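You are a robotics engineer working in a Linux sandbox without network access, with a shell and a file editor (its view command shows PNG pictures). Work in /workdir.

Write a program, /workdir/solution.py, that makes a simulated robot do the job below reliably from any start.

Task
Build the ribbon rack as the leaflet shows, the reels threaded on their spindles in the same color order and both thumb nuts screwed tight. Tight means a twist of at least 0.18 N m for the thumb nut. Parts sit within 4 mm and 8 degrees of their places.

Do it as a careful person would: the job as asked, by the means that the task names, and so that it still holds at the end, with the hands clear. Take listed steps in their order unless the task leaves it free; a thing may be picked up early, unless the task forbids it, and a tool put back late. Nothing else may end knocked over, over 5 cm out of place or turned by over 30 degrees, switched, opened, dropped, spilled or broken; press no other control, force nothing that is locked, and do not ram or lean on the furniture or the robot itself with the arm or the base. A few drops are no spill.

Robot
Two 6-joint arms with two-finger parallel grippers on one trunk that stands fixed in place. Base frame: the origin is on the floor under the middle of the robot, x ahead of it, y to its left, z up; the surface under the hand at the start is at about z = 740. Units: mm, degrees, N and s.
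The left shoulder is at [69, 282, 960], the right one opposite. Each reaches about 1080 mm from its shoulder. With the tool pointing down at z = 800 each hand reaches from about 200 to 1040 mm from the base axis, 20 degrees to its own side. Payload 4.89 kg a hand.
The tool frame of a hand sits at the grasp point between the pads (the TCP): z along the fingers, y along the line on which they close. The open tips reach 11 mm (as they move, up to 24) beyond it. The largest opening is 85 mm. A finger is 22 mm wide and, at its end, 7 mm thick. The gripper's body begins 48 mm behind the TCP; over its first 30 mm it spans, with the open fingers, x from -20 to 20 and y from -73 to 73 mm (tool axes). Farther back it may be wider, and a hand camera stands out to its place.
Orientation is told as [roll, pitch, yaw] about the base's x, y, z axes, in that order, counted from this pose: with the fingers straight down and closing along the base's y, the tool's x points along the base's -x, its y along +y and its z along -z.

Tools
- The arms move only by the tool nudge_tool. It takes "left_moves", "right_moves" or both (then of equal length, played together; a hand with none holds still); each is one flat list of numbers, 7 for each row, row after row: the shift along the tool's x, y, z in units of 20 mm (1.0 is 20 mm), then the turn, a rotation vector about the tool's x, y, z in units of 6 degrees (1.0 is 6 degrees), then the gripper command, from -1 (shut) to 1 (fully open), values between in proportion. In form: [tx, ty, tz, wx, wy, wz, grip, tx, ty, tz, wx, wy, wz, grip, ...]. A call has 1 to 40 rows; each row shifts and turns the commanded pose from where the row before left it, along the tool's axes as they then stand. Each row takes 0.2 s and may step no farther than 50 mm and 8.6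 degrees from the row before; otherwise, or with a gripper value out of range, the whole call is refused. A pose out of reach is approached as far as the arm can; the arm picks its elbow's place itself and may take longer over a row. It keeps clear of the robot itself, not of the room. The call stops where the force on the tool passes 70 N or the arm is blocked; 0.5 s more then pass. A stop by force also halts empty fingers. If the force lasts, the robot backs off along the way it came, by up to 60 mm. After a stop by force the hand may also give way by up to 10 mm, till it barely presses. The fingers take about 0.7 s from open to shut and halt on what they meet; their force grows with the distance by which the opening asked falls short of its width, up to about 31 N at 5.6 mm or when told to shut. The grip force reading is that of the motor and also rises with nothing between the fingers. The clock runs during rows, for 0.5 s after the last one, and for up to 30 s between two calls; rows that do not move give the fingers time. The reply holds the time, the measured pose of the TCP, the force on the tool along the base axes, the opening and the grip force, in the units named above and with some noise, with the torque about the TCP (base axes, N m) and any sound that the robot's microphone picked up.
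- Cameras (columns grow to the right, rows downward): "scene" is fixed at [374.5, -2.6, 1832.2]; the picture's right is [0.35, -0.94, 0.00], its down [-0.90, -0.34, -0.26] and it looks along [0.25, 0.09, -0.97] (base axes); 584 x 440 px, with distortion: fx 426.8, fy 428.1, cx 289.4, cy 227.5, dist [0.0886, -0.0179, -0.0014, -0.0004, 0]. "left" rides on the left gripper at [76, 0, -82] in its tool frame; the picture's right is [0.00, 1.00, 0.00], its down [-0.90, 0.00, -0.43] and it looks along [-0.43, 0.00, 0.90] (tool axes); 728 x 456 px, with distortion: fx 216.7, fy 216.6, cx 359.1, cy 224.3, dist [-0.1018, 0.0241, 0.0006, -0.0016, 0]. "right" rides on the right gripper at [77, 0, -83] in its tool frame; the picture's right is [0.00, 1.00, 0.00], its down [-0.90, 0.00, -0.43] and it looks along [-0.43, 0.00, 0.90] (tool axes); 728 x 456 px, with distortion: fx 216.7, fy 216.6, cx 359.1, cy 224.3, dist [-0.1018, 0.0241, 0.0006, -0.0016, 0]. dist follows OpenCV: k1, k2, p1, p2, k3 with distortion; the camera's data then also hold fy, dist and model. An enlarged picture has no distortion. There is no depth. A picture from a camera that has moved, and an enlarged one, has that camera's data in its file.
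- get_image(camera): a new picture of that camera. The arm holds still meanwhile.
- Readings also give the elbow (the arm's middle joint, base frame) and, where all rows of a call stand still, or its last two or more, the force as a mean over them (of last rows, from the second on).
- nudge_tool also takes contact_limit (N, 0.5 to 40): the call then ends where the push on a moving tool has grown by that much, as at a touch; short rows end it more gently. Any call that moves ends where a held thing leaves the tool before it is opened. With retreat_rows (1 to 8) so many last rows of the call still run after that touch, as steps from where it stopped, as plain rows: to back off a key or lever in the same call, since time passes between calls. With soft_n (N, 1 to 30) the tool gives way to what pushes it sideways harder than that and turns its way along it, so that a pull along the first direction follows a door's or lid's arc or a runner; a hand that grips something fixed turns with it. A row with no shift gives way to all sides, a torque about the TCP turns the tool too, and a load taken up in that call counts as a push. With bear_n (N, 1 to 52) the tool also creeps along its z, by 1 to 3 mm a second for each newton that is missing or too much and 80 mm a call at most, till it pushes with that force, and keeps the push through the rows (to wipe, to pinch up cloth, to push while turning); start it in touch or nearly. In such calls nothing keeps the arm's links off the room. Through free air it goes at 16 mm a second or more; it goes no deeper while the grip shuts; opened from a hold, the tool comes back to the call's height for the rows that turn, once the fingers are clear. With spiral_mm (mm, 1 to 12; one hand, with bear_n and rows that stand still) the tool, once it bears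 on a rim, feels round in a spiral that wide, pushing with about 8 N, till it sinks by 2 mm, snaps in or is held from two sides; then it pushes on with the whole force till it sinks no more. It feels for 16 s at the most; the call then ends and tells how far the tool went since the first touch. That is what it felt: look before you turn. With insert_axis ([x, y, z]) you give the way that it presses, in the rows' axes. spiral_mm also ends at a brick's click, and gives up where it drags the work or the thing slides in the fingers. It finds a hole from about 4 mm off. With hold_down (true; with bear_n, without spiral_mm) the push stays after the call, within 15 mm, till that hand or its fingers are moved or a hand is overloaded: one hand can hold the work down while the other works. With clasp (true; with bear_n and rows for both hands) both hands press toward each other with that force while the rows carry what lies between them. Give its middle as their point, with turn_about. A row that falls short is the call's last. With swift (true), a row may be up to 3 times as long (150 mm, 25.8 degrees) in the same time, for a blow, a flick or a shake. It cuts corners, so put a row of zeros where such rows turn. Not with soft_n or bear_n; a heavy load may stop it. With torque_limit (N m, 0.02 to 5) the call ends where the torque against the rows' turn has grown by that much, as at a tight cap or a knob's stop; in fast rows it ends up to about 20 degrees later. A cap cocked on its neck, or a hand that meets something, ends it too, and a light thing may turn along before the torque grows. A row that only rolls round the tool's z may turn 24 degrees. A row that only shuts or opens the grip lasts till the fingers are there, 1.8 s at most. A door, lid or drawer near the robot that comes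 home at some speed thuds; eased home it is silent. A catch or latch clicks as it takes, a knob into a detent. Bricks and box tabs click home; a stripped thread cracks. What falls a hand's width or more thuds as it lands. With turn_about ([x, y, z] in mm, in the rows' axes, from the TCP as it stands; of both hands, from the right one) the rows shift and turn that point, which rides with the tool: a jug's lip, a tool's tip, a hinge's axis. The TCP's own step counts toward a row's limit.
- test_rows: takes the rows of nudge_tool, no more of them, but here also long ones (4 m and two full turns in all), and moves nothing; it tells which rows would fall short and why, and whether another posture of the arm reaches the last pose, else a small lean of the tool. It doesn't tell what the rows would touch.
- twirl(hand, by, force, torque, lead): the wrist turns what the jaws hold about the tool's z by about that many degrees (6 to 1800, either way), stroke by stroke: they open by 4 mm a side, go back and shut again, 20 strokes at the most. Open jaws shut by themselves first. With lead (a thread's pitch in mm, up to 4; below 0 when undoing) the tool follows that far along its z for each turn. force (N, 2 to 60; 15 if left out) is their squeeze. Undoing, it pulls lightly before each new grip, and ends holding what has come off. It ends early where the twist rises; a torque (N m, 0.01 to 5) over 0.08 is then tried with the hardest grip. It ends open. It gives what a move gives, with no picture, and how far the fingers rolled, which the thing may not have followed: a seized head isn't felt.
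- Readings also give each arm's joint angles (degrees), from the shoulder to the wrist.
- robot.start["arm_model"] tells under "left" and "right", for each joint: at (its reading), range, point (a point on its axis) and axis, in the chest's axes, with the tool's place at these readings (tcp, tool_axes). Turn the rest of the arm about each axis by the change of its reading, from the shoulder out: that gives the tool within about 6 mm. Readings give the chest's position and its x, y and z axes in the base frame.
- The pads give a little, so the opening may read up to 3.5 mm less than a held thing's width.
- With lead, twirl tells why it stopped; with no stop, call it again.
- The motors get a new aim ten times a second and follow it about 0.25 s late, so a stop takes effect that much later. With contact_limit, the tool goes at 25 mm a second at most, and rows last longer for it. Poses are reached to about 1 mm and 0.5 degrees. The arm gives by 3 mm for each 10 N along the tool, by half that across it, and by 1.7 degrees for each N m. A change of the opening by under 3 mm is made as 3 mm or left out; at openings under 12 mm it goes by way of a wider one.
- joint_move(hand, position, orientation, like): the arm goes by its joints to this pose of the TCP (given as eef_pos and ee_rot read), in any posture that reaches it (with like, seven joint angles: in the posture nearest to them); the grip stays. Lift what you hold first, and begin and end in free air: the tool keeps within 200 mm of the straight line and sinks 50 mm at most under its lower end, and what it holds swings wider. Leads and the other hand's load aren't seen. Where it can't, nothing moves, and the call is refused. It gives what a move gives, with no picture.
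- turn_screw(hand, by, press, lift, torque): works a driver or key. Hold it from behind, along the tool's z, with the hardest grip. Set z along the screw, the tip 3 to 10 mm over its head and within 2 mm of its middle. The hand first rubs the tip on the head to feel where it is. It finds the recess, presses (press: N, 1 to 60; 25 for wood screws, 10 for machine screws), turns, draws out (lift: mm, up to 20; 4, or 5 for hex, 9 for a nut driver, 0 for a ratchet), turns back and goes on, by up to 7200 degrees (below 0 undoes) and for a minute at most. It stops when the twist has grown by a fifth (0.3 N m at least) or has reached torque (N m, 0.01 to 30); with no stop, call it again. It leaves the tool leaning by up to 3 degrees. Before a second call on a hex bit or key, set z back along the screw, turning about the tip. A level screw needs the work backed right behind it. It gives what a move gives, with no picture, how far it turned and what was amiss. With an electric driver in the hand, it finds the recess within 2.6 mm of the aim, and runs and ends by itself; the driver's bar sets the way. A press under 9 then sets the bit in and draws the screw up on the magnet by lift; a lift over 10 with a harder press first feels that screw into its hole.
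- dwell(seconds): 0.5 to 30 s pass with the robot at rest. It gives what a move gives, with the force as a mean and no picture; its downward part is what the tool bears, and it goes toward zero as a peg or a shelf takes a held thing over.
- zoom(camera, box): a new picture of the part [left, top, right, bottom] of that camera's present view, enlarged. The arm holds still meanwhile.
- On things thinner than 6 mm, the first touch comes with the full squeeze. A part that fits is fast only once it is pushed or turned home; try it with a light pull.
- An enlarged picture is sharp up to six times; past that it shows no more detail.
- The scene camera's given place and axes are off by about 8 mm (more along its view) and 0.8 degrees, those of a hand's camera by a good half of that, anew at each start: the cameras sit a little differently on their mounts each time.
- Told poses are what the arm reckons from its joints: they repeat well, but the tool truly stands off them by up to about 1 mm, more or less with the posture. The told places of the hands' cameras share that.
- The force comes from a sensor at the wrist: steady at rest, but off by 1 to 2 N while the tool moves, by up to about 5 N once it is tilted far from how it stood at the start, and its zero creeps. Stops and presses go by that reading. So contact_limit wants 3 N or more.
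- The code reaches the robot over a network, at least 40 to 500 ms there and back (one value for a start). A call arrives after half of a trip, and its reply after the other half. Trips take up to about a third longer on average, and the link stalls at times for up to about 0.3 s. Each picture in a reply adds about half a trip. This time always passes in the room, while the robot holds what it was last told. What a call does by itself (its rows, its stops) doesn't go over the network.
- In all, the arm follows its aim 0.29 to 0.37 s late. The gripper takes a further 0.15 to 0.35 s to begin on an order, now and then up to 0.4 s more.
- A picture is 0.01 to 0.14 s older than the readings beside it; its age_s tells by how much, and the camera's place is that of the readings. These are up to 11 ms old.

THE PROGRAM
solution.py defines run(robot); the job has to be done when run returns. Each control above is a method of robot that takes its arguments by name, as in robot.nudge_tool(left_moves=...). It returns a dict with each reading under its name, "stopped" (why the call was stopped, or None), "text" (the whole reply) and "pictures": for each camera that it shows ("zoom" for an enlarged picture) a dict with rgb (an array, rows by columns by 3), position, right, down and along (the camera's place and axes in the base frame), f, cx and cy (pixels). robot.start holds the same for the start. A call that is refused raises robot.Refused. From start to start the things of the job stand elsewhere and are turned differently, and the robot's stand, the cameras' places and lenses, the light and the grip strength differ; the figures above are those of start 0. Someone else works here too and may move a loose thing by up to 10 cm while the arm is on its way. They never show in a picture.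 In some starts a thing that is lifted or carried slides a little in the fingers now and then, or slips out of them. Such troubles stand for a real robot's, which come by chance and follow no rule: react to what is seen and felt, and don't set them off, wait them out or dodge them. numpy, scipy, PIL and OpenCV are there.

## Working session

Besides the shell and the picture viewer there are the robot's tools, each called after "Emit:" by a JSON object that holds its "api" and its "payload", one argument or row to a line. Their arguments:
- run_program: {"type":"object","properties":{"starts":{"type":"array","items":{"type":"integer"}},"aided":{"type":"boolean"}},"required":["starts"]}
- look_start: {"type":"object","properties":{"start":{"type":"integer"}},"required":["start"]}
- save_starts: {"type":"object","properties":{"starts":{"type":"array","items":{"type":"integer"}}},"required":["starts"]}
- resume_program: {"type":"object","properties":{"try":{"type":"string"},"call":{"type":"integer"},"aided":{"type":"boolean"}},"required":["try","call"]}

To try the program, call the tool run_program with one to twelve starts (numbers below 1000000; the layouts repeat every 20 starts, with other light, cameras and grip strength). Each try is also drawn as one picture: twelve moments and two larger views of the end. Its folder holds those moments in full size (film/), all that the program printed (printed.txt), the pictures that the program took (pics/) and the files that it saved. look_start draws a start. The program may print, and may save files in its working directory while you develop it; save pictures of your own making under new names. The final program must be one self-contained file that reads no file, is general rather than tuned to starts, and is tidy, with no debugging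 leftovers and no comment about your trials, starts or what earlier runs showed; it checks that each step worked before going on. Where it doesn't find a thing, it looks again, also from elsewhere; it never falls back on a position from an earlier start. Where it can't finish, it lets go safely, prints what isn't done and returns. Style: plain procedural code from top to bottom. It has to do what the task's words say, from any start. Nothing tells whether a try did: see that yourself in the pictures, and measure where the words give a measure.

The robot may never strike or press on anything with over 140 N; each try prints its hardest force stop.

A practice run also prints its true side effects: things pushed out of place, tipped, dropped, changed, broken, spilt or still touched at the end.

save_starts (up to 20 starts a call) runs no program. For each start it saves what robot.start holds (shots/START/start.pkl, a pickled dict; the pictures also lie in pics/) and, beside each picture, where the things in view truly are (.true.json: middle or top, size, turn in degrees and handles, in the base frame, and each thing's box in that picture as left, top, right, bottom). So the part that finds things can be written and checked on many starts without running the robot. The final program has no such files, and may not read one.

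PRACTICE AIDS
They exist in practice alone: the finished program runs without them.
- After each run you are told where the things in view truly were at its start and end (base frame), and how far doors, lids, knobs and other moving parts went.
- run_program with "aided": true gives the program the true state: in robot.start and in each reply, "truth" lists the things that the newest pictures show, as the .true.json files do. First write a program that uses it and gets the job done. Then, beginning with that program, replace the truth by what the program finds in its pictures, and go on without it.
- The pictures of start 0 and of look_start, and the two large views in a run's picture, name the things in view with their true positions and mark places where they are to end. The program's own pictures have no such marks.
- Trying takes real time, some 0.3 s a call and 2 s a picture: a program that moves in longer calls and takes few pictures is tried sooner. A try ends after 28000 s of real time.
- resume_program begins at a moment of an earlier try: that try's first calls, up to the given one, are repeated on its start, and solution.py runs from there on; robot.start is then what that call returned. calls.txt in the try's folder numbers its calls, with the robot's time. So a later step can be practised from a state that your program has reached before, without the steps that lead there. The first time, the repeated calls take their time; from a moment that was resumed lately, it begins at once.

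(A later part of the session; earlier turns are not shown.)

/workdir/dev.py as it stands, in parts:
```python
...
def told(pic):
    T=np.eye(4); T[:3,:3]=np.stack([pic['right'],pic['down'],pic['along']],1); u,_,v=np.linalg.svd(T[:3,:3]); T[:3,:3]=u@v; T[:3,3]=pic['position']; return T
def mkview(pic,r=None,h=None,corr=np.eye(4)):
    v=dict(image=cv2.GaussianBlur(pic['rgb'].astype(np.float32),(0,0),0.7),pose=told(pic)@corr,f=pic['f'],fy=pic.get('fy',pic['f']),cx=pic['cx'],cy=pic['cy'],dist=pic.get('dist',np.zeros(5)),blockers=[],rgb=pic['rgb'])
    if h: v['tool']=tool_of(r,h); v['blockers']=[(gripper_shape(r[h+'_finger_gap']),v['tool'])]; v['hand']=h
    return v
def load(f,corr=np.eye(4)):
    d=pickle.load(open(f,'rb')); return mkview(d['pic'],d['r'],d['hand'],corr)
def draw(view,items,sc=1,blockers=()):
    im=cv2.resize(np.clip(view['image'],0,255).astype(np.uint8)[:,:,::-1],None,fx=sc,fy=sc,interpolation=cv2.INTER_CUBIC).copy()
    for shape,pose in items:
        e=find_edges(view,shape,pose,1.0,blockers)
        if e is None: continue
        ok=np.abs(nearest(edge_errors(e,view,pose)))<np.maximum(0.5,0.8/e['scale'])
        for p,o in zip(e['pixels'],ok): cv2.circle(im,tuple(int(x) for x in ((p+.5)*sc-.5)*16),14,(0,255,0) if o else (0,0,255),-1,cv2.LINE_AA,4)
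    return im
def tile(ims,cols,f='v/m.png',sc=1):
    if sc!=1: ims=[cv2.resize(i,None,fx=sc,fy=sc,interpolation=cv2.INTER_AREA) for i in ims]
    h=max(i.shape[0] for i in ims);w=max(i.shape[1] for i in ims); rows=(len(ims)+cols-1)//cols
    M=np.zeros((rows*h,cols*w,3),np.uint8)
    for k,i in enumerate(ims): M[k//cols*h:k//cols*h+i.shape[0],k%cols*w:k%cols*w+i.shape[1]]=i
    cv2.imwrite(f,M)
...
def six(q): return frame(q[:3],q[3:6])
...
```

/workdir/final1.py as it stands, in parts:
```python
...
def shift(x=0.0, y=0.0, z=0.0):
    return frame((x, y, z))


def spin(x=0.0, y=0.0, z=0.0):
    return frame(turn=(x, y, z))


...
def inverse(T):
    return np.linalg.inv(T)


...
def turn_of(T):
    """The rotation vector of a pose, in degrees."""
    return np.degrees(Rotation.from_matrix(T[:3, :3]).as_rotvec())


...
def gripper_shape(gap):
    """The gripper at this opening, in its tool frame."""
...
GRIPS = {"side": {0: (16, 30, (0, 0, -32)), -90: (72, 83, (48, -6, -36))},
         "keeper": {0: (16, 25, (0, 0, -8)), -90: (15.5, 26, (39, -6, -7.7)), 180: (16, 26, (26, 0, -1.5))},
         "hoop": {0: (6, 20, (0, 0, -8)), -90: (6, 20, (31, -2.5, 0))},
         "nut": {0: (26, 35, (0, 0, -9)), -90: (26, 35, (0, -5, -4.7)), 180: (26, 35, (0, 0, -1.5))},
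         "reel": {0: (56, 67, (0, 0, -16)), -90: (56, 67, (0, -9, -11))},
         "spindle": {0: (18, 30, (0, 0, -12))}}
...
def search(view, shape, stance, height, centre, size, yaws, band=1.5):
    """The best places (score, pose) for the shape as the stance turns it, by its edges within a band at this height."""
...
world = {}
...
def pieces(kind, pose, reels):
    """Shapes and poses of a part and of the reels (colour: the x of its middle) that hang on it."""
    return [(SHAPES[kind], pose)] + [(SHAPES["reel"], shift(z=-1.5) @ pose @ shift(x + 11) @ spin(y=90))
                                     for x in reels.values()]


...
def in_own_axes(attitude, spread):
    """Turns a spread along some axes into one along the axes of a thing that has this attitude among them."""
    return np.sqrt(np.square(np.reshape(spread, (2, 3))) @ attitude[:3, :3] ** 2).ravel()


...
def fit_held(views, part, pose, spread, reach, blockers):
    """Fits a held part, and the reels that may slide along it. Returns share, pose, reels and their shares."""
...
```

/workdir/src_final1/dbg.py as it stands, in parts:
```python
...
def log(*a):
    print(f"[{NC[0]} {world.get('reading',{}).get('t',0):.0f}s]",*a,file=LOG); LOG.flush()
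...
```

```bash
cd /workdir; cp final1.py solution.py; sed -n '/=== step 3/,$p' runs/051_start405/log.txt | cut -c1-230
```

```text
[95 264s] === step 3 fit_spindle ('back',)
[95 264s] landed back spindle False
[99 271s] examine left spindle@764,285,764 t0 0.78 -> ('spindle@764,287,765 t0 0.88', 0.87, 'TE', '[-0.7  0.6  0.1]')
[99 271s] choose_grip 2 [-0.    0.   12.49  0.   -0.    0.  ] room 8
[103 284s]   call nudge_tool left {'contact_limit': 6} [763.6, 287.1, 777.9] F [-0.1, -0.1, -0.4] M [0.01, -0.01, 0.01] gap 30.3 | 
[105 288s] pick left spindle@764,287,765 t0 0.78 [764.31 286.55 765.09   0.     0.04  -0.2 ] gap 17.1 share 0.98
[110 297s] examine right reel/purple@796,-458,770 t0 0.82 -> ('reel/purple@798,-458,770 t0 1.07', 1.11, 'TE', '[-0.3  2.2  0.3]', 0.07, 0.34)
[110 297s] choose_grip 96 [  4.99  -1.34   3.27   1.96  14.91 -14.91] room 8
[114 305s]   call nudge_tool right {'contact_limit': 6} [802.9, -458.9, 773.5] F [0.5, 0.6, 1.2] M [-0.1, -0.02, 0.05] gap 67.2 | 
[116 309s] pick right reel/purple@798,-458,770 t0 0.97 [ 797.74 -457.78  770.29   -0.07    0.04    0.  ] gap 56.7 share 0.97
[121 320s] measure_held left spindle [  0.13  -0.62 -12.26  -0.08  -0.33  -0.2 ] 0.89 TE [0.2 0.4 1.1]
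[121 320s] line_up left err [ 0.76 -0.92  1.37] [-0.29  0.15 -0.  ]
[123 323s] measure_held right reel [ -3.68   0.18  -4.38   0.57 -15.08   0.02] 0.95 TE [-1.   0.8 -0.3]
[125 327s]   call nudge_tool right {'contact_limit': 6} [576.5, -87.1, 889.4] F [1.6, 3.8, -1.0] M [-0.15, -0.03, -0.11] gap 56.7 | 
[126 331s]   call nudge_tool right {'contact_limit': 7} [603.0, -41.4, 888.2] F [0.3, 4.1, -1.1] M [-0.12, -0.07, -0.17] gap 56.7 | 
[130 336s] measure_held left spindle [  0.13  -0.65 -11.95  -0.09  -0.71  -0.36] 0.89 TE [0.1 1.4 1.1] pur0.9
[136 348s] examine right reel/blue@540,-197,765 t8 0.84 -> ('reel/blue@541,-197,770 t0 1.07', 1.1, 'TE', '[-0.8  1.7  0.3]', 0.03, 0.35)
[136 348s] choose_grip 96 [ 4.99  1.34  3.27 -1.96 14.91 14.91] room 8
[140 357s]   call nudge_tool right {'contact_limit': 6} [546.3, -196.3, 773.9] F [0.7, 0.3, 0.5] M [-0.04, 0.04, 0.04] gap 66.9 | 
[142 361s] pick right reel/blue@541,-197,770 t0 0.97 [ 541.22 -197.29  770.31    0.09   -0.04    0.  ] gap 56.4 share 0.98
[147 369s] measure_held left spindle [  0.16  -0.82 -12.03  -0.07  -0.61  -0.5 ] 0.89 TE [-0.7  1.1  1.2] pur0.9
[147 369s] line_up left err [-0.15 -0.23  1.13] [ 0.07 -0.07 -0.2 ]
[149 372s] measure_held right reel [ -3.99   0.44  -4.52  -0.21 -14.63  -0.08] 0.96 TE [-1.1  0.9 -0.3]
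[151 376s]   call nudge_tool right {'contact_limit': 6} [575.1, -85.3, 890.1] F [0.6, 4.0, -1.3] M [-0.27, -0.01, -0.23] gap 56.4 | 
[152 379s]   call nudge_tool right {'contact_limit': 7} [591.5, -57.3, 890.5] F [1.0, 4.1, -1.1] M [-0.16, -0.05, -0.19] gap 56.4 | 
[153 381s]   call nudge_tool right {'contact_limit': 4} [594.4, -52.7, 890.2] F [1.5, 4.2, -0.6] M [-0.23, 0.02, -0.16] gap 56.4 | stopped in row 7 (right hand): touch; the commanded pose now lies on the row's line, as far along a
[157 386s] measure_held left spindle [  0.26  -0.77 -11.81  -0.09  -0.95  -0.5 ] 0.93 TE [-0.9  1.5  1.2] pur0.9 blu1.0
[163 397s] examine right reel/pink@723,-189,770 t0 0.83 -> ('reel/pink@722,-188,770 t0 1.06', 1.11, 'TE', '[-0.8  2.2  0. ]', 0.17, 0.54)
[163 397s] choose_grip 96 [  2.58  -4.47   3.27   7.85  13.6  -59.64] room 8
[167 406s]   call nudge_tool right {'contact_limit': 6} [725.5, -193.0, 773.6] F [0.6, 1.5, 0.9] M [-0.24, 0.02, 0.04] gap 67.2 | 
[169 410s] pick right reel/pink@722,-188,770 t0 0.96 [ 722.22 -187.89  770.02    0.21   -0.      0.  ] gap 56.7 share 0.96
[174 423s] measure_held left spindle [  0.61   0.84 -11.86   0.06  -0.92   0.32] 0.92 TE [-0.9  0.1  1.5] pur0.9 blu1.0
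[174 423s] line_up left err [0.64 0.84 0.76] [ 0.36 -0.02  0.62]
[176 426s] measure_held right reel [ -3.82   0.4   -4.42  -0.12 -14.91  -0.  ] 0.97 TE [-1.1  0.8  0.1]
[178 430s]   call nudge_tool right {'contact_limit': 6} [576.9, -85.3, 886.1] F [1.1, 4.5, -1.1] M [-0.16, -0.04, -0.2] gap 56.7 | 
[179 434s]   call nudge_tool right {'contact_limit': 7} [602.0, -38.6, 887.6] F [0.8, 4.3, -1.0] M [-0.22, -0.01, -0.22] gap 56.7 | 
[183 439s] measure_held left spindle [  0.84   0.84 -10.96   0.04  -0.71   0.28] 0.93 TE [-0.8  0.4  1.6] pur0.8 blu1.0 pin1.0
[188 449s] examine right reel/black@711,-311,780 t2 0.69 -> ('reel/black@713,-311,770 t0 1.07', 1.11, 'TE', '[-0.6  2.2  0.2]', 0.05, 0.29)
[188 449s] choose_grip 96 [ 5.16  0.    3.27  0.   15.    0.  ] room 8
[192 457s]   call nudge_tool right {'contact_limit': 6} [718.6, -310.3, 772.7] F [0.6, 0.6, 0.6] M [-0.09, 0.04, 0.06] gap 67.2 | 
[194 461s] pick right reel/black@713,-311,770 t0 0.97 [ 713.35 -310.83  770.16   -0.12    0.01    0.  ] gap 56.1 share 0.98
[199 468s] measure_held left spindle [  0.64   0.83 -11.46   0.05  -0.8    0.13] 0.94 TE [-1.2 -0.4  1.4] pur0.8 blu1.0 pin1.0
[199 468s] line_up left err [1.37 0.27 0.68] [ 0.25  0.03 -0.08]
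[201 471s] measure_held right reel [ -4.03   0.22  -3.63   0.04 -14.78   0.02] 0.94 TE [-0.9  0.6  0.6]
[203 475s]   call nudge_tool right {'contact_limit': 6} [576.4, -84.1, 887.9] F [1.0, 4.4, -0.9] M [-0.16, -0.03, -0.2] gap 56.1 | 
[204 478s]   call nudge_tool right {'contact_limit': 7} [592.6, -56.3, 888.0] F [1.0, 3.4, -1.1] M [-0.11, -0.05, -0.14] gap 56.1 | 
[205 480s]   call nudge_tool right {'contact_limit': 4} [596.7, -50.5, 887.9] F [-0.5, 2.1, -0.8] M [-0.19, -0.03, -0.2] gap 56.1 | 
[209 485s] measure_held left spindle [  0.73   0.93 -11.87   0.05  -0.54   0.29] 0.9 TE [-1.2 -0.4  1.1] pur0.8 blu1.0 pin0.9 bla0.9
[213 495s] find_base [734.37 -49.14 770.26   0.     0.    -0.07] 0.99
[216 499s] measure_held left spindle [  0.78   0.22 -11.64   0.06  -1.    -0.07] 0.63 TE [-0.8 -0.7  1.4] pur0.6 blu0.6 pin0.8 bla0.7
[218 502s] measure_held left spindle [  0.26   0.27 -12.51   0.06  -0.96  -0.02] 0.69 TE [-0.5 -1.7  0.1] pur0.7 blu0.9 pin0.8 bla0.8
[220 505s] measure_held left spindle [  0.05   0.57 -12.47   0.13  -0.87  -0.01] 0.73 TE [-0.3 -1.4  0.6] pur0.6 blu0.9 pin0.8 bla0.8
[220 505s] line_up left err [-0.16 -0.18 -0.13] [-0.23  0.23 -0.14]
[221 514s]   call nudge_tool left {'contact_limit': 5.0} [784.6, -50.3, 819.3] F [0.2, -0.1, -0.7] M [0.02, 0.03, 0.01] gap 17.1 | 
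[222 516s]   call nudge_tool left {'contact_limit': 5.0} [784.2, -50.3, 817.9] F [1.0, -0.1, 0.3] M [0.12, 0.07, -0.02] gap 17.1 | stopped in row 4 (left hand): touch; the commanded pose now lies on the row's line, as far along as
[222 516s] lower high 0.67
[228 526s] sight_part spindle [ 0.74  0.18 -0.26  0.    0.11 -0.54] 0.92 TE [-0.3  0.5 -0.5] 24.5 45.8 -25.6 -46.7
[229 532s] real time 448.1655671596527
```

```bash
cd /workdir; cat > solution.py <<'EOF'
import numpy as np
def run(robot):
    s=robot.start
    for k in ('left_eef_pos','left_ee_rot','left_finger_gap','right_eef_pos','right_ee_rot','right_ft_force','text'):
        print(k,s.get(k))
EOF
```

```text
(no output)
```

Emit:
{"api": "resume_program", "payload": {
  "try": "049_start405",
  "call": 208,
  "aided": true
}}

```text
start 405: the program ran to its end; ended at 499 s after 0 calls; force stops 0; side effects: ribbon spindle is still touched; ribbon reel black is still touched; picture: runs/052_start405/film.png
truly, at the start (base frame, mm): rack base middle [735.0, -50.0, 759.0], turned -90.0 degrees; slotted side middle [775.0, 105.0, 793.0], turned -90.0 degrees; keeper strip middle [536.0, 90.0, 756.0], turned -11.0 degrees; slotted side middle [775.0, 165.0, 793.0], turned -90.0 degrees; keeper strip middle [560.0, 310.0, 752.0], turned -76.0 degrees; spindle middle [765.0, 286.0, 765.0], turned 90.0 degrees; ribbon reel middle [795.0, -333.0, 759.0], turned -105.0 degrees; ribbon reel middle [626.0, -194.0, 759.0], turned -100.0 degrees; ribbon reel middle [596.0, -435.0, 759.0], turned -69.0 degrees; ribbon reel middle [810.0, -198.0, 759.0], turned -103.0 degrees; spindle middle [765.0, 336.0, 765.0], turned 90.0 degrees; ribbon reel middle [542.0, -199.0, 759.0], turned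 79.0 degrees; ribbon reel middle [798.0, -460.0, 759.0], turned -138.0 degrees; ribbon reel middle [723.0, -190.0, 759.0], turned -93.0 degrees; ribbon reel middle [714.0, -313.0, 759.0], turned -173.0 degrees; guide hoop middle [585.0, 135.0, 774.0], turned -90.0 degrees
truly, at the end (base frame, mm): rack base middle [735.0, -49.0, 759.0], turned -91.0 degrees; slotted side middle [748.0, -118.0, 797.0], turned -91.0 degrees; keeper strip middle [536.0, 90.0, 756.0], turned -11.0 degrees; slotted side middle [750.0, 20.0, 797.0], turned -91.0 degrees; keeper strip middle [560.0, 310.0, 752.0], turned -76.0 degrees; spindle middle [629.0, 8.0, 881.0], turned 150.0 degrees; ribbon reel middle [795.0, -333.0, 759.0], turned -105.0 degrees; ribbon reel middle [626.0, -194.0, 759.0], turned -100.0 degrees; ribbon reel middle [596.0, -435.0, 759.0], turned -69.0 degrees; ribbon reel middle [810.0, -198.0, 759.0], turned -103.0 degrees; spindle middle [765.0, 336.0, 765.0], turned 90.0 degrees; ribbon reel middle [652.0, 49.0, 880.0], turned -30.0 degrees; ribbon reel middle [641.0, 30.0, 880.0], turned 149.0 degrees; ribbon reel middle [614.0, -17.0, 880.0], turned -30.0 degrees; ribbon reel middle [604.0, -36.0, 882.0], turned -31.0 degrees; guide hoop middle [585.0, 135.0, 774.0], turned -90.0 degrees
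left_eef_pos [627.9, 7.0, 893.8]
left_ee_rot [-0.1, 0.0, 59.9]
left_finger_gap 17.1
right_eef_pos [595.7, -48.5, 886.1]
right_ee_rot [0.1, -74.9, 59.0]
right_ft_force [0.3, 4.6, -1.5]
text t: 498.8
left_eef_pos: [627.9, 7.0, 893.8]
left_ee_rot: [-0.1, 0.0, 59.9]
left_ft_force: [-0.7, -0.1, -0.8]
left_moment: [0.03, -0.1, 0.01]
left_finger_gap: 17.1
left_grip_force: 20.6
left_joint angles: [25.0, 34.1, 0.0, 82.5, 116.7, 90.0, 84.9]
left_elbow: [273.2, 313.0, 1312.1]
right_eef_pos: [595.7, -48.5, 886.1]
right_ee_rot: [0.1, -74.9, 59.0]
right_ft_force: [0.3, 4.6, -1.5]
right_moment: [-0.12, -0.11, -0.33]
right_finger_gap: 56.1
right_grip_force: 20.4
right_joint angles: [5.0, 48.1, 0.0, 121.4, 234.9, 38.5, -19.8]
right_elbow: [375.0, -385.0, 1243.9]
right joints allow a turn about the tool's z of: [190.0, -150.0]
chest position: [-0.0, 0.1, 960.1]
chest axes: [[1.0, 0.0, 0.0], [0.0, 1.0, 0.0], [0.0, 0.0, 1.0]]
```

Emit:
{"api": "resume_program", "payload": {
  "try": "049_start405",
  "call": 210,
  "aided": true
}}

```text
start 405: the program ran to its end; ended at 504 s after 0 calls; force stops 0; side effects: ribbon spindle is still touched; picture: runs/053_start405/film.png
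truly, at the start (base frame, mm): rack base middle [735.0, -50.0, 759.0], turned -90.0 degrees; slotted side middle [775.0, 105.0, 793.0], turned -90.0 degrees; keeper strip middle [536.0, 90.0, 756.0], turned -11.0 degrees; slotted side middle [775.0, 165.0, 793.0], turned -90.0 degrees; keeper strip middle [560.0, 310.0, 752.0], turned -76.0 degrees; spindle middle [765.0, 286.0, 765.0], turned 90.0 degrees; ribbon reel middle [795.0, -333.0, 759.0], turned -105.0 degrees; ribbon reel middle [626.0, -194.0, 759.0], turned -100.0 degrees; ribbon reel middle [596.0, -435.0, 759.0], turned -69.0 degrees; ribbon reel middle [810.0, -198.0, 759.0], turned -103.0 degrees; spindle middle [765.0, 336.0, 765.0], turned 90.0 degrees; ribbon reel middle [542.0, -199.0, 759.0], turned 79.0 degrees; ribbon reel middle [798.0, -460.0, 759.0], turned -138.0 degrees; ribbon reel middle [723.0, -190.0, 759.0], turned -93.0 degrees; ribbon reel middle [714.0, -313.0, 759.0], turned -173.0 degrees; guide hoop middle [585.0, 135.0, 774.0], turned -90.0 degrees
truly, at the end (base frame, mm): rack base middle [735.0, -49.0, 759.0], turned -91.0 degrees; slotted side middle [748.0, -118.0, 797.0], turned -91.0 degrees; keeper strip middle [536.0, 90.0, 756.0], turned -11.0 degrees; slotted side middle [750.0, 20.0, 797.0], turned -91.0 degrees; keeper strip middle [560.0, 310.0, 752.0], turned -76.0 degrees; spindle middle [629.0, 8.0, 881.0], turned 150.0 degrees; ribbon reel middle [795.0, -333.0, 759.0], turned -105.0 degrees; ribbon reel middle [626.0, -194.0, 759.0], turned -100.0 degrees; ribbon reel middle [596.0, -435.0, 759.0], turned -69.0 degrees; ribbon reel middle [810.0, -198.0, 759.0], turned -103.0 degrees; spindle middle [765.0, 336.0, 765.0], turned 90.0 degrees; ribbon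 reel middle [652.0, 49.0, 880.0], turned -30.0 degrees; ribbon reel middle [641.0, 30.0, 880.0], turned 149.0 degrees; ribbon reel middle [614.0, -17.0, 880.0], turned -30.0 degrees; ribbon reel middle [603.0, -36.0, 880.0], turned -32.0 degrees; guide hoop middle [585.0, 135.0, 774.0], turned -90.0 degrees
left_eef_pos [627.9, 6.9, 893.8]
left_ee_rot [-0.1, 0.0, 59.9]
left_finger_gap 17.1
right_eef_pos [618.6, -178.8, 914.0]
right_ee_rot [0.2, -75.0, 59.4]
right_ft_force [1.6, 4.9, -0.4]
text t: 503.6
left_eef_pos: [627.9, 6.9, 893.8]
left_ee_rot: [-0.1, 0.0, 59.9]
left_ft_force: [-0.4, -0.5, -1.2]
left_moment: [0.07, -0.06, 0.01]
left_finger_gap: 17.1
left_grip_force: 20.6
left_joint angles: [25.0, 34.2, 0.0, 82.5, 116.7, 90.0, 84.9]
left_elbow: [273.2, 313.0, 1312.1]
right_eef_pos: [618.6, -178.8, 914.0]
right_ee_rot: [0.2, -75.0, 59.4]
right_ft_force: [1.6, 4.9, -0.4]
right_moment: [-0.24, 0.03, -0.17]
right_finger_gap: 72.3
right_grip_force: 0.1
right_joint angles: [-12.5, 40.2, 0.0, 127.8, 216.8, 23.1, -38.7]
right_elbow: [329.0, -473.0, 1284.9]
right joints allow a turn about the tool's z of: [210.0, -130.0]
chest position: [-0.0, 0.1, 960.1]
chest axes: [[1.0, 0.0, 0.0], [0.0, 1.0, 0.0], [0.0, 0.0, 1.0]]
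```

```bash
cd /workdir; cp final1.py solution.py
```

```text
(no output)
```

```bash
cd /workdir; cat runs/049_start405/pics/236_zoom.json; ls runs/051_start405; cat src/20_shapes.py | sed -n 60,124p; cat src/30_vision.py
```

```text
{"position": [507.5, -192.6, 834.2], "right": [-0.8582, 0.5133, 0.0019], "down": [-0.0907, -0.1555, 0.9837], "along": [0.5053, 0.844, 0.18], "f": 716.3, "cx": 384.6, "cy": 68.8, "age_s": 0.04}calls.txt
ck0.pkl
ck1.pkl
ck2.pkl
ck3.pkl
ckend.pkl
film
film.png
log.txt
meta.pkl
pics
printed.txt
solution.py
world.pkl
        top0, top1 = x0 + 2 * (x0 > -50), x1 - 2 * (x1 < 50)
        boxes += [((x0, -7.9, -25), (x1, 7.9, -2)), ((top0, -7.9, -3), (top1, 7.9, 0))]
        lines += rectangle(top0, top1, -7.9, 7.9, 0)
    for x0, x1 in ((-41.3, -30.6), (30.6, 41.3)):
        lines += rectangle(x0, x1, -7.9, 7.9, -2)[1::2] + uprights(x0, x1, -7.9, 7.9, -24, -2)
    return make_shape(boxes, [(2, (0, 0, 9), 2.9, 9)], lines)


def stud_shape():
    """What shows of a side's stud above the keeper strip, in the side's frame."""
    return make_shape(rods=[(2, (0, 0, 13.5), 2.9, 4)], rings=[(2, (0, 0, 18), 2.5)], spacing=0.7, round_about=2)


def keeper_shape():
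    """A keeper strip with its two feet; the origin is on its top, in the hole."""
    boxes = [((-57.9, -7.9, -9), (57.9, 7.9, 0))]
    lines = rectangle(-57.9, 57.9, -7.9, 7.9, 0) + rectangle(-57.9, 57.9, -7.9, 7.9, -9)
    lines += uprights(-57.9, 57.9, -7.9, 7.9, -9, 0)
    for x0, x1 in ((-40.5, -31.5), (31.5, 40.5)):
        boxes.append(((x0, -7, -15.5), (x1, 7, -8)))
        lines += rectangle(x0, x1, -7, 7, -15.5) + uprights(x0, x1, -7, 7, -15.5, -9)
    return make_shape(boxes, lines=lines, rings=[(2, (0, 0, 0), 3.6), (2, (0, 0, -9), 3.6)])


def spindle_shape():
    """A spindle along x, with its collar in the middle and its tapered ends."""
    rods = [(0, (0, 0, 0), 4.5, 81), (0, (0, 0, 0), 8.9, 13)]
    rings = [(0, (s * x, 0, 0), radius) for s in (-1, 1) for x, radius in ((14, 8), (86, 2.4))]
    return make_shape(rods=rods, rings=rings, round_about=0)


def hoop_shape():
    """The guide hoop; the origin is in the middle of its bar, which runs along x."""
    angles = np.radians([0, 30, 60, 90])
    bend = np.stack([40 + 8 * np.sin(angles), 0 * angles, 8 * np.cos(angles) - 8], 1)
    wires = [(a * (s, 1, 1), b * (s, 1, 1), 3) for a, b in zip(bend, bend[1:]) for s in (-1, 1)]
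    rods = [(0, (0, 0, 0), 3, 40), (2, (-48, 0, -29), 3, 21), (2, (48, 0, -29), 3, 21)]
    return make_shape(rods=rods, wires=wires, spacing=1.5)


def reel_shape():
    """A reel; the origin is in the middle of one face."""
    rings = [(2, (0, 0, z), radius) for z in (0, -22) for radius in (6, 15, 25, 28)]
    return make_shape(rods=[(2, (0, 0, -11), 27.2, 11)], rings=rings, spacing=3.0, round_about=2)


def nut_shape():
    """A thumb nut; the origin is in the middle of its top, and its boss is underneath."""
    rings = [(2, (0, 0, z), radius) for z, radius in ((0, 3.8), (0, 12.4), (-9.4, 12.8), (-13.8, 7), (-14, 3.8))]
    return make_shape(rods=[(2, (0, 0, -5), 12.7, 4.5), (2, (0, 0, -7), 6.9, 6.8)], rings=rings, spacing=1.2,
                      round_about=2)


def base_shape():
    """The base; the origin is in the middle of its top, and the hoop's holes lie toward -x."""
    lines = rectangle(-87.5, 87.5, -98, 98, 0)
    for s in (-1, 1):
        lines += rectangle(-45.1, 72.1, s * 60.5, s * 77.5, 0)
    return make_shape([((-87.5, -98, -22), (87.5, 98, 0))], lines=lines,
                      rings=[(2, (-72.5, s * 48, 0), 3.6) for s in (-1, 1)], spacing=2.0)


SHAPES = {"base": base_shape(), "side": side_shape(), "spindle": spindle_shape(), "reel": reel_shape(),
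          "keeper": keeper_shape(), "nut": nut_shape(), "hoop": hoop_shape(),
          "stud": stud_shape()}


# ---------------------------------------------------------------- fitting shapes to pictures

# The brightness from which a picture's colours and edges are lost in glare.
WASHED_OUT = 222


def project(view, points):
    """Pixels of base-frame points."""
    p = apply(inverse(view["pose"]), points)
    xy = p[..., :2] / np.maximum(p[..., 2:], 1.0)
    x, y = np.clip(xy[..., 0], -3, 3), np.clip(xy[..., 1], -3, 3)
    k1, k2, p1, p2 = view["dist"][:4]
    r2 = x * x + y * y
    radial = 1 + k1 * r2 + k2 * r2 * r2
    u = x * radial + 2 * p1 * x * y + p2 * (r2 + 2 * x * x)
    v = y * radial + p1 * (r2 + 2 * y * y) + 2 * p2 * x * y
    return np.stack([view["cx"] + view["f"] * u, view["cy"] + view["fy"] * v], -1)


def in_picture(view, pixels, margin):
    height, width = view["image"].shape[:2]
    return np.all((pixels >= margin) & (pixels < np.array([width, height]) - 1 - margin), axis=-1)


def sample(view, pixels):
    """Colours at an array (rows, columns, 2) of pixels."""
    return cv2.remap(view["image"], pixels.astype(np.float32), None, cv2.INTER_LINEAR,
                     borderMode=cv2.BORDER_REPLICATE)


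def hidden(shape, points, eye, grow):
    """Which of the points the shape, grown by so much, hides from the eye (all in the shape's frame)."""
    ray = eye - points
    ray[np.abs(ray) < 1e-6] = 1e-6
    result = np.zeros(len(points), bool)
    for low, high in shape["boxes"]:
        a, b = (low - grow - points) / ray, (high + grow - points) / ray
        result |= np.maximum(np.minimum(a, b).max(1), 0) < np.minimum(np.maximum(a, b).min(1), 1)
    for axis, centre, radius, half in shape["rods"]:
        across = np.arange(3) != axis
        p, d = (points - centre)[:, across], ray[:, across]
        dd, pd = (d * d).sum(1), (p * d).sum(1)
        root = np.sqrt(np.maximum(pd * pd - dd * ((p * p).sum(1) - (radius + grow) ** 2), 0))
        a, b = [(centre[axis] + s * (half + grow) - points[:, axis]) / ray[:, axis] for s in (-1, 1)]
        enter = np.max([(-pd - root) / dd, np.minimum(a, b), np.zeros(len(p))], axis=0)
        leave = np.min([(-pd + root) / dd, np.maximum(a, b), np.ones(len(p))], axis=0)
        result |= enter < leave
    return result


def outline(shape, eye, spacing):
    """Points and directions along the edges that the shape shows to the eye, in the shape's frame."""
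    lines = list(shape["lines"])
    for a, b, radius in shape["wires"]:
        along = unit(b - a)
        toward = eye - a - along * (along @ (eye - a))
        cosine = radius / max(np.linalg.norm(toward), 1.05 * radius)
        for side in (-1, 1):
            flank = radius * (cosine * unit(toward) + side * np.sqrt(1 - cosine ** 2) * np.cross(along, unit(toward)))
            lines.append((a + flank, b + flank))
    points, directions = [], []
    for a, b in lines:
        count = max(2, int(3 * np.linalg.norm(b - a) ** 0.6 / spacing))
        points.append(a + np.outer((np.arange(count) + 1) / (count + 1), b - a))
        directions.append(np.tile(unit(b - a), (count, 1)))
    for axis, centre, radius in shape["rings"]:
        angle = np.linspace(0, 2 * np.pi, max(16, int(2 * np.pi * radius / spacing)), endpoint=False)
        u, v = np.eye(3)[(axis + 1) % 3], np.eye(3)[(axis + 2) % 3]
        points.append(centre + radius * (np.outer(np.cos(angle), u) + np.outer(np.sin(angle), v)))
        directions.append(np.outer(-np.sin(angle), u) + np.outer(np.cos(angle), v))
    points, directions = np.vstack(points), np.vstack(directions)
    seen = ~hidden(shape, points, eye, -0.15)
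    return points[seen], directions[seen]


def behind(view, points, blockers, grow):
    """Which base-frame points the camera's own gripper or the blockers (shape, pose) hide."""
    result = np.zeros(len(points), bool)
    for shape, pose in list(blockers) + view["blockers"]:
        back = inverse(pose)
        result |= hidden(shape, apply(back, points), apply(back, view["pose"][:3, 3]), grow)
    return result


def find_edges(view, shape, pose, reach, blockers=()):
    """For points on the shape's outline, the strongest picture edges within reach (mm) across it."""
    eye = apply(inverse(pose), view["pose"][:3, 3])
    points, directions = outline(shape, eye, shape["spacing"])
    pixels = project(view, apply(pose, points))
    tangent = project(view, apply(pose, points + 0.1 * directions)) - pixels
    scale = view["f"] / np.maximum(apply(inverse(view["pose"]) @ pose, points)[:, 2], 1.0)
    usable = in_picture(view, pixels, 3) & (np.linalg.norm(tangent, axis=1) > 0.025 * scale) & (scale < 40)
    usable &= ~behind(view, apply(pose, points), blockers, 0.8)
    if not usable.any():
        return None
    points, pixels, tangent, scale = points[usable], pixels[usable], unit(tangent[usable]), scale[usable]
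    normal = tangent[:, ::-1] * [1, -1]
    span = np.ceil(reach * np.median(scale)) + 2
    steps = np.arange(-span, span + 0.1, 0.5)
    across = pixels[:, None] + steps[:, None] * normal[:, None]
    profile = sum(sample(view, across + k * tangent[:, None]) for k in (-1.2, 0, 1.2)) / 3
    slope = np.linalg.norm(profile[:, 2:] - profile[:, :-2], axis=2)
    slope /= 0.4 + profile[:, 1:-1].max(2) / 160
    before, middle, after = slope[:, :-2], slope[:, 1:-1], slope[:, 2:]
    peak = np.where((middle > before) & (middle >= after) & (middle > 3.5), middle, 0)
    offset = steps[2:-2] + 0.25 * (after - before) / np.maximum(2 * middle - before - after, 1e-6)
    best = np.argsort(-peak, axis=1)[:, :4]
    peak, offset = np.take_along_axis(peak, best, 1), np.take_along_axis(offset, best, 1)
    offset[peak <= 0.2 * peak[:, :1]] = 1e4
    return {"points": points, "pixels": pixels, "normal": normal, "offset": offset, "scale": scale,
            "washed out": profile[:, np.abs(steps) <= 1].min(axis=(1, 2)) > WASHED_OUT}


def edge_errors(edges, view, pose):
    """How far (mm) each outline point lies from each of its picture edges."""
    moved = ((project(view, apply(pose, edges["points"])) - edges["pixels"]) * edges["normal"]).sum(1)
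    return (moved[:, None] - edges["offset"]) / edges["scale"][:, None]


def nearest(errors):
    return np.take_along_axis(errors, np.abs(errors).argmin(1)[:, None], 1)[:, 0]


def solve(arrange, spread, reach, blockers=()):
    """Finds the numbers q for which shapes fit their views best; arrange(q) lists (view, shape, pose).

    spread tells how far from zero each number is expected. Returns q and, for each entry of the list,
    which of its outline points lie on picture edges; several views may disagree a little."""
    q = np.zeros(len(spread))
    finest = 0.75 if len({id(view) for view, _, _ in arrange(q)}) > 1 else 0.5
    for stage in (reach, max(reach / 2, 2 * finest), 2 * finest):
        scene = arrange(q)
        found = [find_edges(view, shape, pose, stage,
                            [*blockers, *(other[1:] for other in scene if other[0] is view and other[2] is not pose)])
                 for view, shape, pose in scene]
        if sum(len(edges["points"]) for edges in found if edges) < 20:
            return q, [np.zeros(1)] * len(scene)

        def errors_at(numbers):
            return np.vstack([edge_errors(edges, view, pose)
                              for edges, (view, _, pose) in zip(found, arrange(numbers)) if edges])

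        errors = errors_at(q)
        slopes = np.stack([(errors_at(q + step) - errors)[:, 0] / 0.01 for step in 0.01 * np.eye(len(q))], 1)
        step = np.zeros(len(q))
        if stage == reach:
            step = best_jump(errors, slopes, np.array(spread), reach)
        for width in np.geomspace(max(stage / 2, finest), max(stage / 5, finest), 6):
            error = nearest(errors + (slopes @ step)[:, None])
            weight = np.maximum(1 - (error / width) ** 2, 0) ** 2 / width ** 2
            prior = 1 / np.square(spread)
            step -= np.linalg.solve(slopes.T @ (weight[:, None] * slopes) + np.diag(prior),
                                    slopes.T @ (weight * error) + prior * (q + step))
        q = q + step
    return q, [agreement(edges, view, pose, finest) if edges else np.zeros(0)
               for edges, (view, _, pose) in zip(found, arrange(q))]


def agreement(edges, view, pose, tolerance):
    """For each outline point, 1 if it lies on a picture edge, else 0; part of 1 where glare hides any edge."""
    on_edge = np.abs(nearest(edge_errors(edges, view, pose))) < np.maximum(tolerance, 0.8 / edges["scale"])
    return np.maximum(on_edge, 0.7 * edges["washed out"])


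def best_jump(errors, slopes, spread, reach):
    """A coarse search for the step that brings the most outline points onto picture edges."""
    random = np.random.default_rng(0)
    some = random.permutation(len(errors))[:200]
    errors, slopes = errors[some], slopes[some]
    size = np.minimum(spread, 0.5 * reach / np.maximum(np.abs(slopes).max(0), 1e-6))
    best = np.zeros((1, len(spread)))
    for narrow in (1.0, 0.5, 0.25):
        trials = np.vstack([best, np.repeat(best, 400 // len(best), 0)])
        trials[len(best):] += narrow * size * random.normal(size=trials[len(best):].shape)
        miss = np.abs(errors + (trials @ slopes.T)[:, :, None]).min(2)
        score = np.exp(-(miss / (0.25 * reach * narrow)) ** 2).mean(1) - 0.003 * ((trials / spread) ** 2).sum(1)
        best = trials[np.argsort(-score)[:8]]
    return best[0]


def fit(views, shape, pose, spread, reach=4.0, blockers=()):
    """Refines a pose; spread: how unsure its shifts (mm) and turns (degrees) are, along the shape's axes.

    Returns the pose and the share of the outline that fits."""
    free = np.flatnonzero(spread * shape["free"])

    def moved(q):
        six = np.zeros(6)
        six[free] = q
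        return pose @ frame(six[:3], six[3:])

    q, hits = solve(lambda q: [(view, shape, moved(q)) for view in views], np.array(spread, float)[free],
                    reach, blockers)
    return moved(q), np.concatenate(hits).mean()
```

```bash
cd /workdir; cat > t405.py <<'EOF'
from dev import *
import json
w=pickle.load(open('runs/051_start405/world.pkl','rb'))
d='runs/049_start405/pics/'
def V(n,h,gap):
    j=json.load(open(d+f'{n}_zoom.json')); j['rgb']=cv2.imread(d+f'{n}_zoom.png')[:,:,::-1]
    v=mkview(j,corr=w['correction'][h]); v['tool']=told(j)@inverse(w['mount'][h]); v['hand']=h; v['blockers']=[(gripper_shape(gap),v['tool'])]
    return v
P6=lambda T:np.r_[T[:3,3],turn_of(T)]
def trial(views,part,both,others=[]):
    tool=views[0]['tool']; depth=-GRIPS[part['kind']][0][2][2]
    trials = [(0, 2, 0.15, 0), (0, 4, 1, 0.04), (0, 9, 3, 0.06)]+[(slid, 6, 2, 0.08) for slid in (*range(9, depth, 7), -9)]
    out=[]
    for slid,reach,loose,doubt in trials[both:]:
        give=(2.5*loose,1,2.5*loose,0.7,3*loose,1)
        share,pose,reels,seen=fit_held(views,part,tool@shift(z=slid)@part['grip'],in_own_axes(part['grip'],give),reach,views[0]['blockers']+others)
        print('  ',slid,reach,loose,round(share,2),P6(spin(y=180)@inverse(tool)@pose),pose[:3,3],{k:round(x,1) for k,x in reels.items()})
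        out.append((share-doubt,pose,reels))
    return max(out,key=lambda t:t[0])
if __name__=='__main__':
    sp={'kind':'spindle','grip':spin(y=180)@six([0.5,0.8,-11.8,0,-0.8,0]),'reels':{'purple':25,'blue':47,'pink':-32}}
    ims=[]
    for a,b in ((206,207),(215,216),(233,234),(243,244)):
        print(a,b); vs=[V(a,'left',17.1),V(b,'right',56 if a in(206,233) else 72)]
        p=dict(sp); p['reels']={206:{'purple':25,'blue':47},243:{'purple':25,'blue':47,'pink':-25,'black':-47}}.get(a,sp['reels'])
        s,pose,reels=trial(vs,p,1)
        if a==233: ims+=[draw(v,pieces('spindle',pose,reels)) for v in vs]
    rl={'kind':'reel','grip':spin(y=180)@six([-3.9,0.3,-4.4,0,-15,0]),'reels':{}}
    print('reel'); v=V(236,'right',56.1); s,pose,_=trial([v],rl,0); ims.append(draw(v,pieces('reel',pose,{})))
    tile(ims,2,sc=0.9)
EOF
python3 t405.py
```

```text
206 207
   0 4 1 0.92 [  0.06   0.67 -11.48  -0.    -0.22   0.3 ] [624.81   2.91 883.85] {'purple': np.float64(25.4), 'blue': np.float64(46.9)}
   0 9 3 0.92 [  0.06   0.69 -11.46  -0.    -0.21   0.32] [624.79   2.92 883.87] {'purple': np.float64(25.4), 'blue': np.float64(46.9)}
   9 6 2 0.53 [  3.78   0.19 -17.29   0.    -2.92  -0.29] [627.09   5.88 878.04] {'purple': np.float64(24.9), 'blue': np.float64(46.8)}
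   -9 6 2 0.63 [ 0.11  0.41 -8.99  0.   -1.35 -0.12] [625.06   2.82 886.33] {'purple': np.float64(24.8), 'blue': np.float64(47.2)}
215 216
   0 4 1 0.65 [ -3.23   1.11 -10.59   0.    -0.7   -0.51] [622.72   0.19 884.66] {'purple': np.float64(26.3), 'blue': np.float64(45.8), 'pink': np.float64(-33.6)}
   0 9 3 0.89 [ -6.86   0.18 -11.26   0.    -0.15  -0.61] [621.7   -3.42 884.  ] {'purple': np.float64(26.7), 'blue': np.float64(46.8), 'pink': np.float64(-32.1)}
   9 6 2 0.47 [ -0.87   0.79 -20.41  -0.    -0.52   0.45] [624.17   2.07 874.84] {'purple': np.float64(24.7), 'blue': np.float64(46.9), 'pink': np.float64(-32.5)}
   -9 6 2 0.45 [ 0.22  1.   -8.67 -0.   -1.48  0.36] [624.54   3.12 886.58] {'purple': np.float64(24.4), 'blue': np.float64(47.4), 'pink': np.float64(-32.5)}
233 234
   0 4 1 0.66 [-3.49  1.59 -9.78 -0.   -1.75  0.23] [624.91   5.22 884.09] {'purple': np.float64(25.3), 'blue': np.float64(47.0), 'pink': np.float64(-33.8)}
   0 9 3 0.85 [ -5.11   0.57 -11.22   0.    -0.13  -0.23] [624.98   3.31 882.65] {'purple': np.float64(26.6), 'blue': np.float64(47.1), 'pink': np.float64(-34.0)}
   9 6 2 0.45 [ -0.9    0.6  -21.26  -0.     0.14   0.33] [627.06   6.96 872.61] {'purple': np.float64(25.3), 'blue': np.float64(46.5), 'pink': np.float64(-32.7)}
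   -9 6 2 0.46 [ 0.37  2.48 -8.67  0.01 -1.48 -0.94] [626.08   9.01 885.2 ] {'purple': np.float64(25.1), 'blue': np.float64(47.0), 'pink': np.float64(-30.6)}
243 244
   0 4 1 0.86 [  0.07   1.17 -11.28  -0.     0.12   0.18] [627.06   8.   882.5 ] {'purple': np.float64(25.2), 'blue': np.float64(47.2), 'pink': np.float64(-26.3), 'black': np.float64(-50.3)}
   0 9 3 0.85 [ -2.63   0.75 -11.22  -0.    -0.09   0.03] [626.06   5.45 882.56] {'purple': np.float64(26.1), 'blue': np.float64(46.5), 'pink': np.float64(-25.5), 'black': np.float64(-48.2)}
   9 6 2 0.66 [ -0.41   1.1  -15.4   -0.    -0.05   0.69] [626.88   7.55 878.37] {'purple': np.float64(25.7), 'blue': np.float64(46.6), 'pink': np.float64(-27.4), 'black': np.float64(-49.5)}
   -9 6 2 0.7 [-0.14  1.46 -8.96  0.   -2.09 -0.22] [626.7    7.96 884.82] {'purple': np.float64(24.9), 'blue': np.float64(46.9), 'pink': np.float64(-24.6), 'black': np.float64(-48.3)}
reel
   0 2 0.15 0.95 [ -3.62   0.23  -4.18   0.44 -14.96   0.06] [ 560.65 -104.12  882.48] {}
   0 4 1 0.95 [ -3.62   0.23  -4.15   0.44 -14.88   0.06] [ 560.64 -104.15  882.48] {}
   0 9 3 0.95 [ -3.49   0.23  -4.34   0.41 -15.32   0.05] [ 560.76 -103.96  882.56] {}
   9 6 2 0.95 [ -3.48   0.22  -4.37   0.42 -15.35   0.05] [ 560.77 -103.94  882.57] {}
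   -9 6 2 0.95 [ -3.49   0.23  -4.34   0.43 -15.32   0.06] [ 560.76 -103.96  882.56] {}
```

View /workdir/v/m.png

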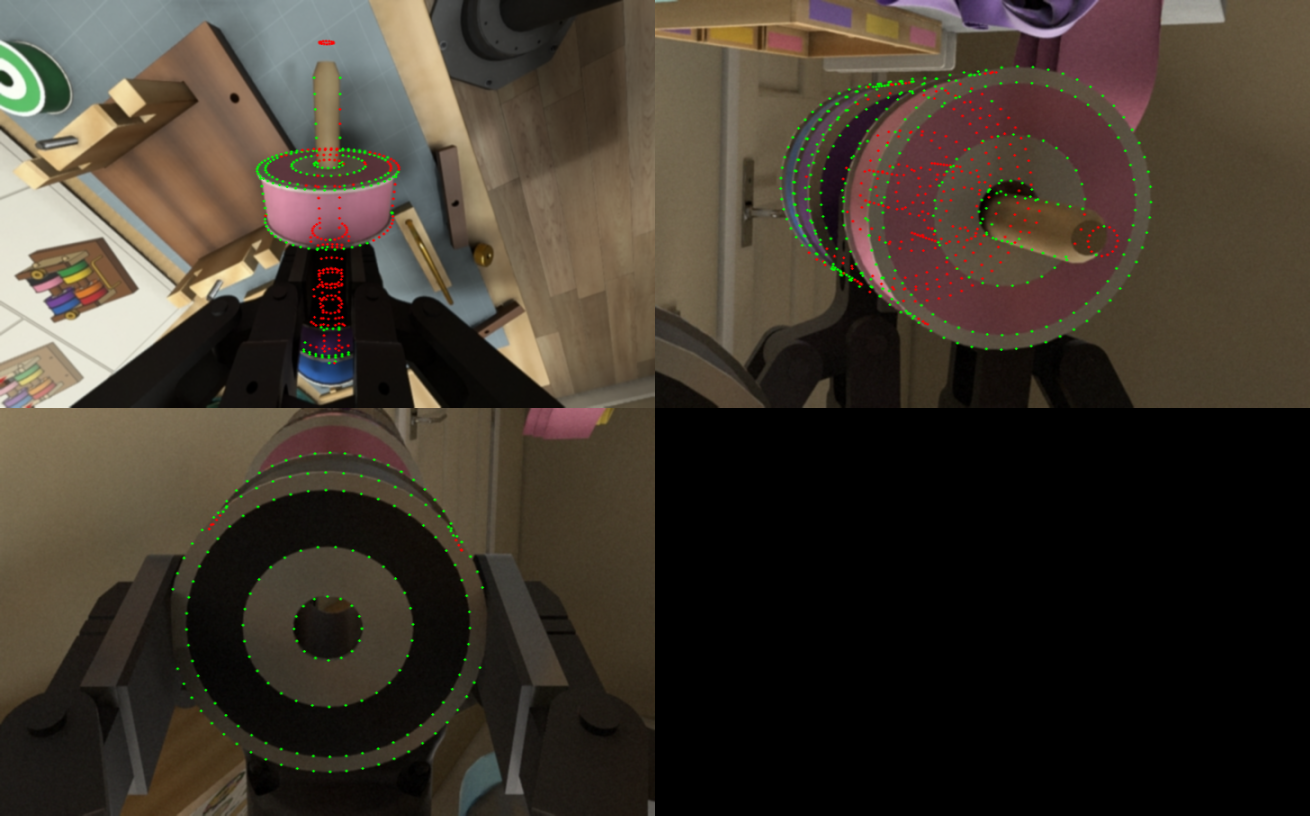

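```bash
cd /workdir; python3 - <<'EOF'
import glob,re,numpy as np
rows=[]
for f in sorted(glob.glob('runs/0[3-5]*/log.txt')):
    txt=open(f).read()
    if 'FORCED' in txt: continue
    for l in txt.split('\n'):
        m=re.search(r'measure_held left spindle \[(.*?)\] ([\d.]+) TE \[(.*?)\](.*)',l)
        if m:
            p=np.array(m.group(1).split(),float); te=np.array(m.group(3).split(),float)
            rows.append((f.split('/')[1],l.split()[0],p,float(m.group(2)),te,m.group(4)))
print(len(rows))
X=np.array([r[2] for r in rows]); T=np.array([r[4] for r in rows])
print('x pct',np.percentile(X[:,0],[0.1,1,5,50,95,99,99.9]))
print('z pct',np.percentile(X[:,2],[0.1,1,5,50,95,99,99.9]))
print('pitch pct',np.percentile(X[:,4],[0.1,1,5,50,95,99,99.9]))
print('TExy pct',np.percentile(np.linalg.norm(T[:,:2],axis=1),[50,95,99,99.9]))
for r in rows:
    if abs(r[2][0])>3 or np.linalg.norm(r[4][:2])>3.3: print(r[0],r[1],r[2].round(1),r[3],r[4],r[5])
EOF
grep -h "contact_limit': 4}" runs/04[0-8]*/log.txt | grep -c stopped; grep -h "contact_limit': 4}" runs/04[0-8]*/log.txt | grep -vc stopped;  grep -h "contact_limit': 4}" runs/04[0-8]*/log.txt | grep -o "stopped in row [0-9]*" | sort | uniq -c
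```

```text
1422
x pct [-2.24895 -1.7595  -1.3495  -0.27     0.879    1.5858   3.39843]
z pct [-18.39898 -17.2758  -14.88    -12.6     -11.3605  -10.8805  -10.53473]
pitch pct [-1.31579 -0.95    -0.65     0.03     1.1585   3.1653   3.76317]
TExy pct [0.78102497 1.88679623 2.55878431 3.52318049]
045_start269 [163 [  3.6  -0.7 -13.4   0.4   0.3  -0.5] 0.89 [-1.6 -3.2 -0.4]  pur1.0
045_start269 [179 [  3.3  -0.6 -13.    0.3   0.7  -0.5] 0.89 [-1.5 -2.7 -0.1]  pur1.0
045_start269 [307 [  3.5  -0.7 -15.3   0.2   0.9  -0.3] 0.89 [-1.7 -3.  -0.2]  ora1.0
045_start269 [324 [  3.1  -0.8 -15.1   0.1   0.9  -0.2] 0.88 [-1.2 -2.4  0.5]  ora1.0
047_start319 [230 [  1.    2.4 -12.   -0.   -0.4   0.8] 0.86 [-3.6  0.5  0.2]  pur0.5 blu0.6 pin0.7 bla0.8
048_start339 [317 [ -1.9   0.9 -13.   -0.1  -0.    0.1] 0.86 [-1.5 -3.  -1. ]  ora0.9 red1.0 yel0.9
190
38
    190 stopped in row 7
```

```bash
cd /workdir; sed -n 172,194p runs/049_start405/calls.txt; cat > solution.py <<'EOF'
import numpy as np
def run(robot):
    s=robot.start
    print(' | '.join(l for l in s['text'].split('\n') if 'joint' not in l and 'elbow' not in l and 'chest' not in l))
EOF
```

```text
172 428.9 s nudge_tool
173 429.1 s test_rows
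174 435.1 s nudge_tool
175 441.7 s nudge_tool
176 441.8 s zoom
177 442.0 s zoom
178 444.5 s nudge_tool
179 444.7 s zoom
180 446.6 s nudge_tool
181 449.1 s nudge_tool
182 452.5 s nudge_tool
183 453.9 s nudge_tool
184 457.3 s nudge_tool
185 457.4 s zoom
186 457.6 s zoom
187 461.7 s nudge_tool
188 464.7 s nudge_tool
189 465.0 s zoom
190 467.9 s nudge_tool
191 468.1 s zoom
192 471.9 s nudge_tool
193 472.0 s zoom
194 473.7 s nudge_tool
```

Emit:
{"api": "resume_program", "payload": {
  "try": "049_start405",
  "call": 182,
  "aided": true
}}

```text
start 405: the program ran to its end; ended at 453 s after 0 calls; force stops 0; side effects: ribbon spindle is still touched; ribbon reel pink is still touched; picture: runs/054_start405/film.png
truly, at the start (base frame, mm): rack base middle [735.0, -50.0, 759.0], turned -90.0 degrees; slotted side middle [775.0, 105.0, 793.0], turned -90.0 degrees; keeper strip middle [536.0, 90.0, 756.0], turned -11.0 degrees; slotted side middle [775.0, 165.0, 793.0], turned -90.0 degrees; keeper strip middle [560.0, 310.0, 752.0], turned -76.0 degrees; spindle middle [765.0, 286.0, 765.0], turned 90.0 degrees; ribbon reel middle [795.0, -333.0, 759.0], turned -105.0 degrees; ribbon reel middle [626.0, -194.0, 759.0], turned -100.0 degrees; ribbon reel middle [596.0, -435.0, 759.0], turned -69.0 degrees; ribbon reel middle [810.0, -198.0, 759.0], turned -103.0 degrees; spindle middle [765.0, 336.0, 765.0], turned 90.0 degrees; ribbon reel middle [542.0, -199.0, 759.0], turned 79.0 degrees; ribbon reel middle [798.0, -460.0, 759.0], turned -138.0 degrees; ribbon reel middle [723.0, -190.0, 759.0], turned -93.0 degrees; ribbon reel middle [714.0, -313.0, 759.0], turned -173.0 degrees; guide hoop middle [585.0, 135.0, 774.0], turned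 -90.0 degrees
truly, at the end (base frame, mm): rack base middle [735.0, -49.0, 759.0], turned -91.0 degrees; slotted side middle [748.0, -118.0, 797.0], turned -91.0 degrees; keeper strip middle [536.0, 90.0, 756.0], turned -11.0 degrees; slotted side middle [750.0, 20.0, 797.0], turned -91.0 degrees; keeper strip middle [560.0, 310.0, 752.0], turned -76.0 degrees; spindle middle [626.0, 3.0, 882.0], turned 150.0 degrees; ribbon reel middle [795.0, -333.0, 759.0], turned -105.0 degrees; ribbon reel middle [626.0, -194.0, 759.0], turned -100.0 degrees; ribbon reel middle [596.0, -435.0, 759.0], turned -69.0 degrees; ribbon reel middle [810.0, -198.0, 759.0], turned -103.0 degrees; spindle middle [765.0, 336.0, 765.0], turned 90.0 degrees; ribbon reel middle [650.0, 44.0, 881.0], turned -30.0 degrees; ribbon reel middle [639.0, 25.0, 881.0], turned 149.0 degrees; ribbon reel middle [607.0, -31.0, 881.0], turned -31.0 degrees; ribbon reel middle [714.0, -313.0, 759.0], turned -173.0 degrees; guide hoop middle [585.0, 135.0, 774.0], turned -90.0 degrees
t: 452.5 | left_eef_pos: [625.4, 1.9, 895.2] | left_ee_rot: [-0.1, 0.0, 59.9] | left_ft_force: [0.9, 0.7, -1.1] | left_moment: [-0.09, 0.07, 0.01] | left_finger_gap: 17.1 | left_grip_force: 20.6 | right_eef_pos: [602.7, -37.7, 888.3] | right_ee_rot: [0.6, -75.5, 59.2] | right_ft_force: [0.2, 3.8, -0.5] | right_moment: [-0.15, -0.05, -0.19] | right_finger_gap: 54.9 | right_grip_force: 20.2
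```

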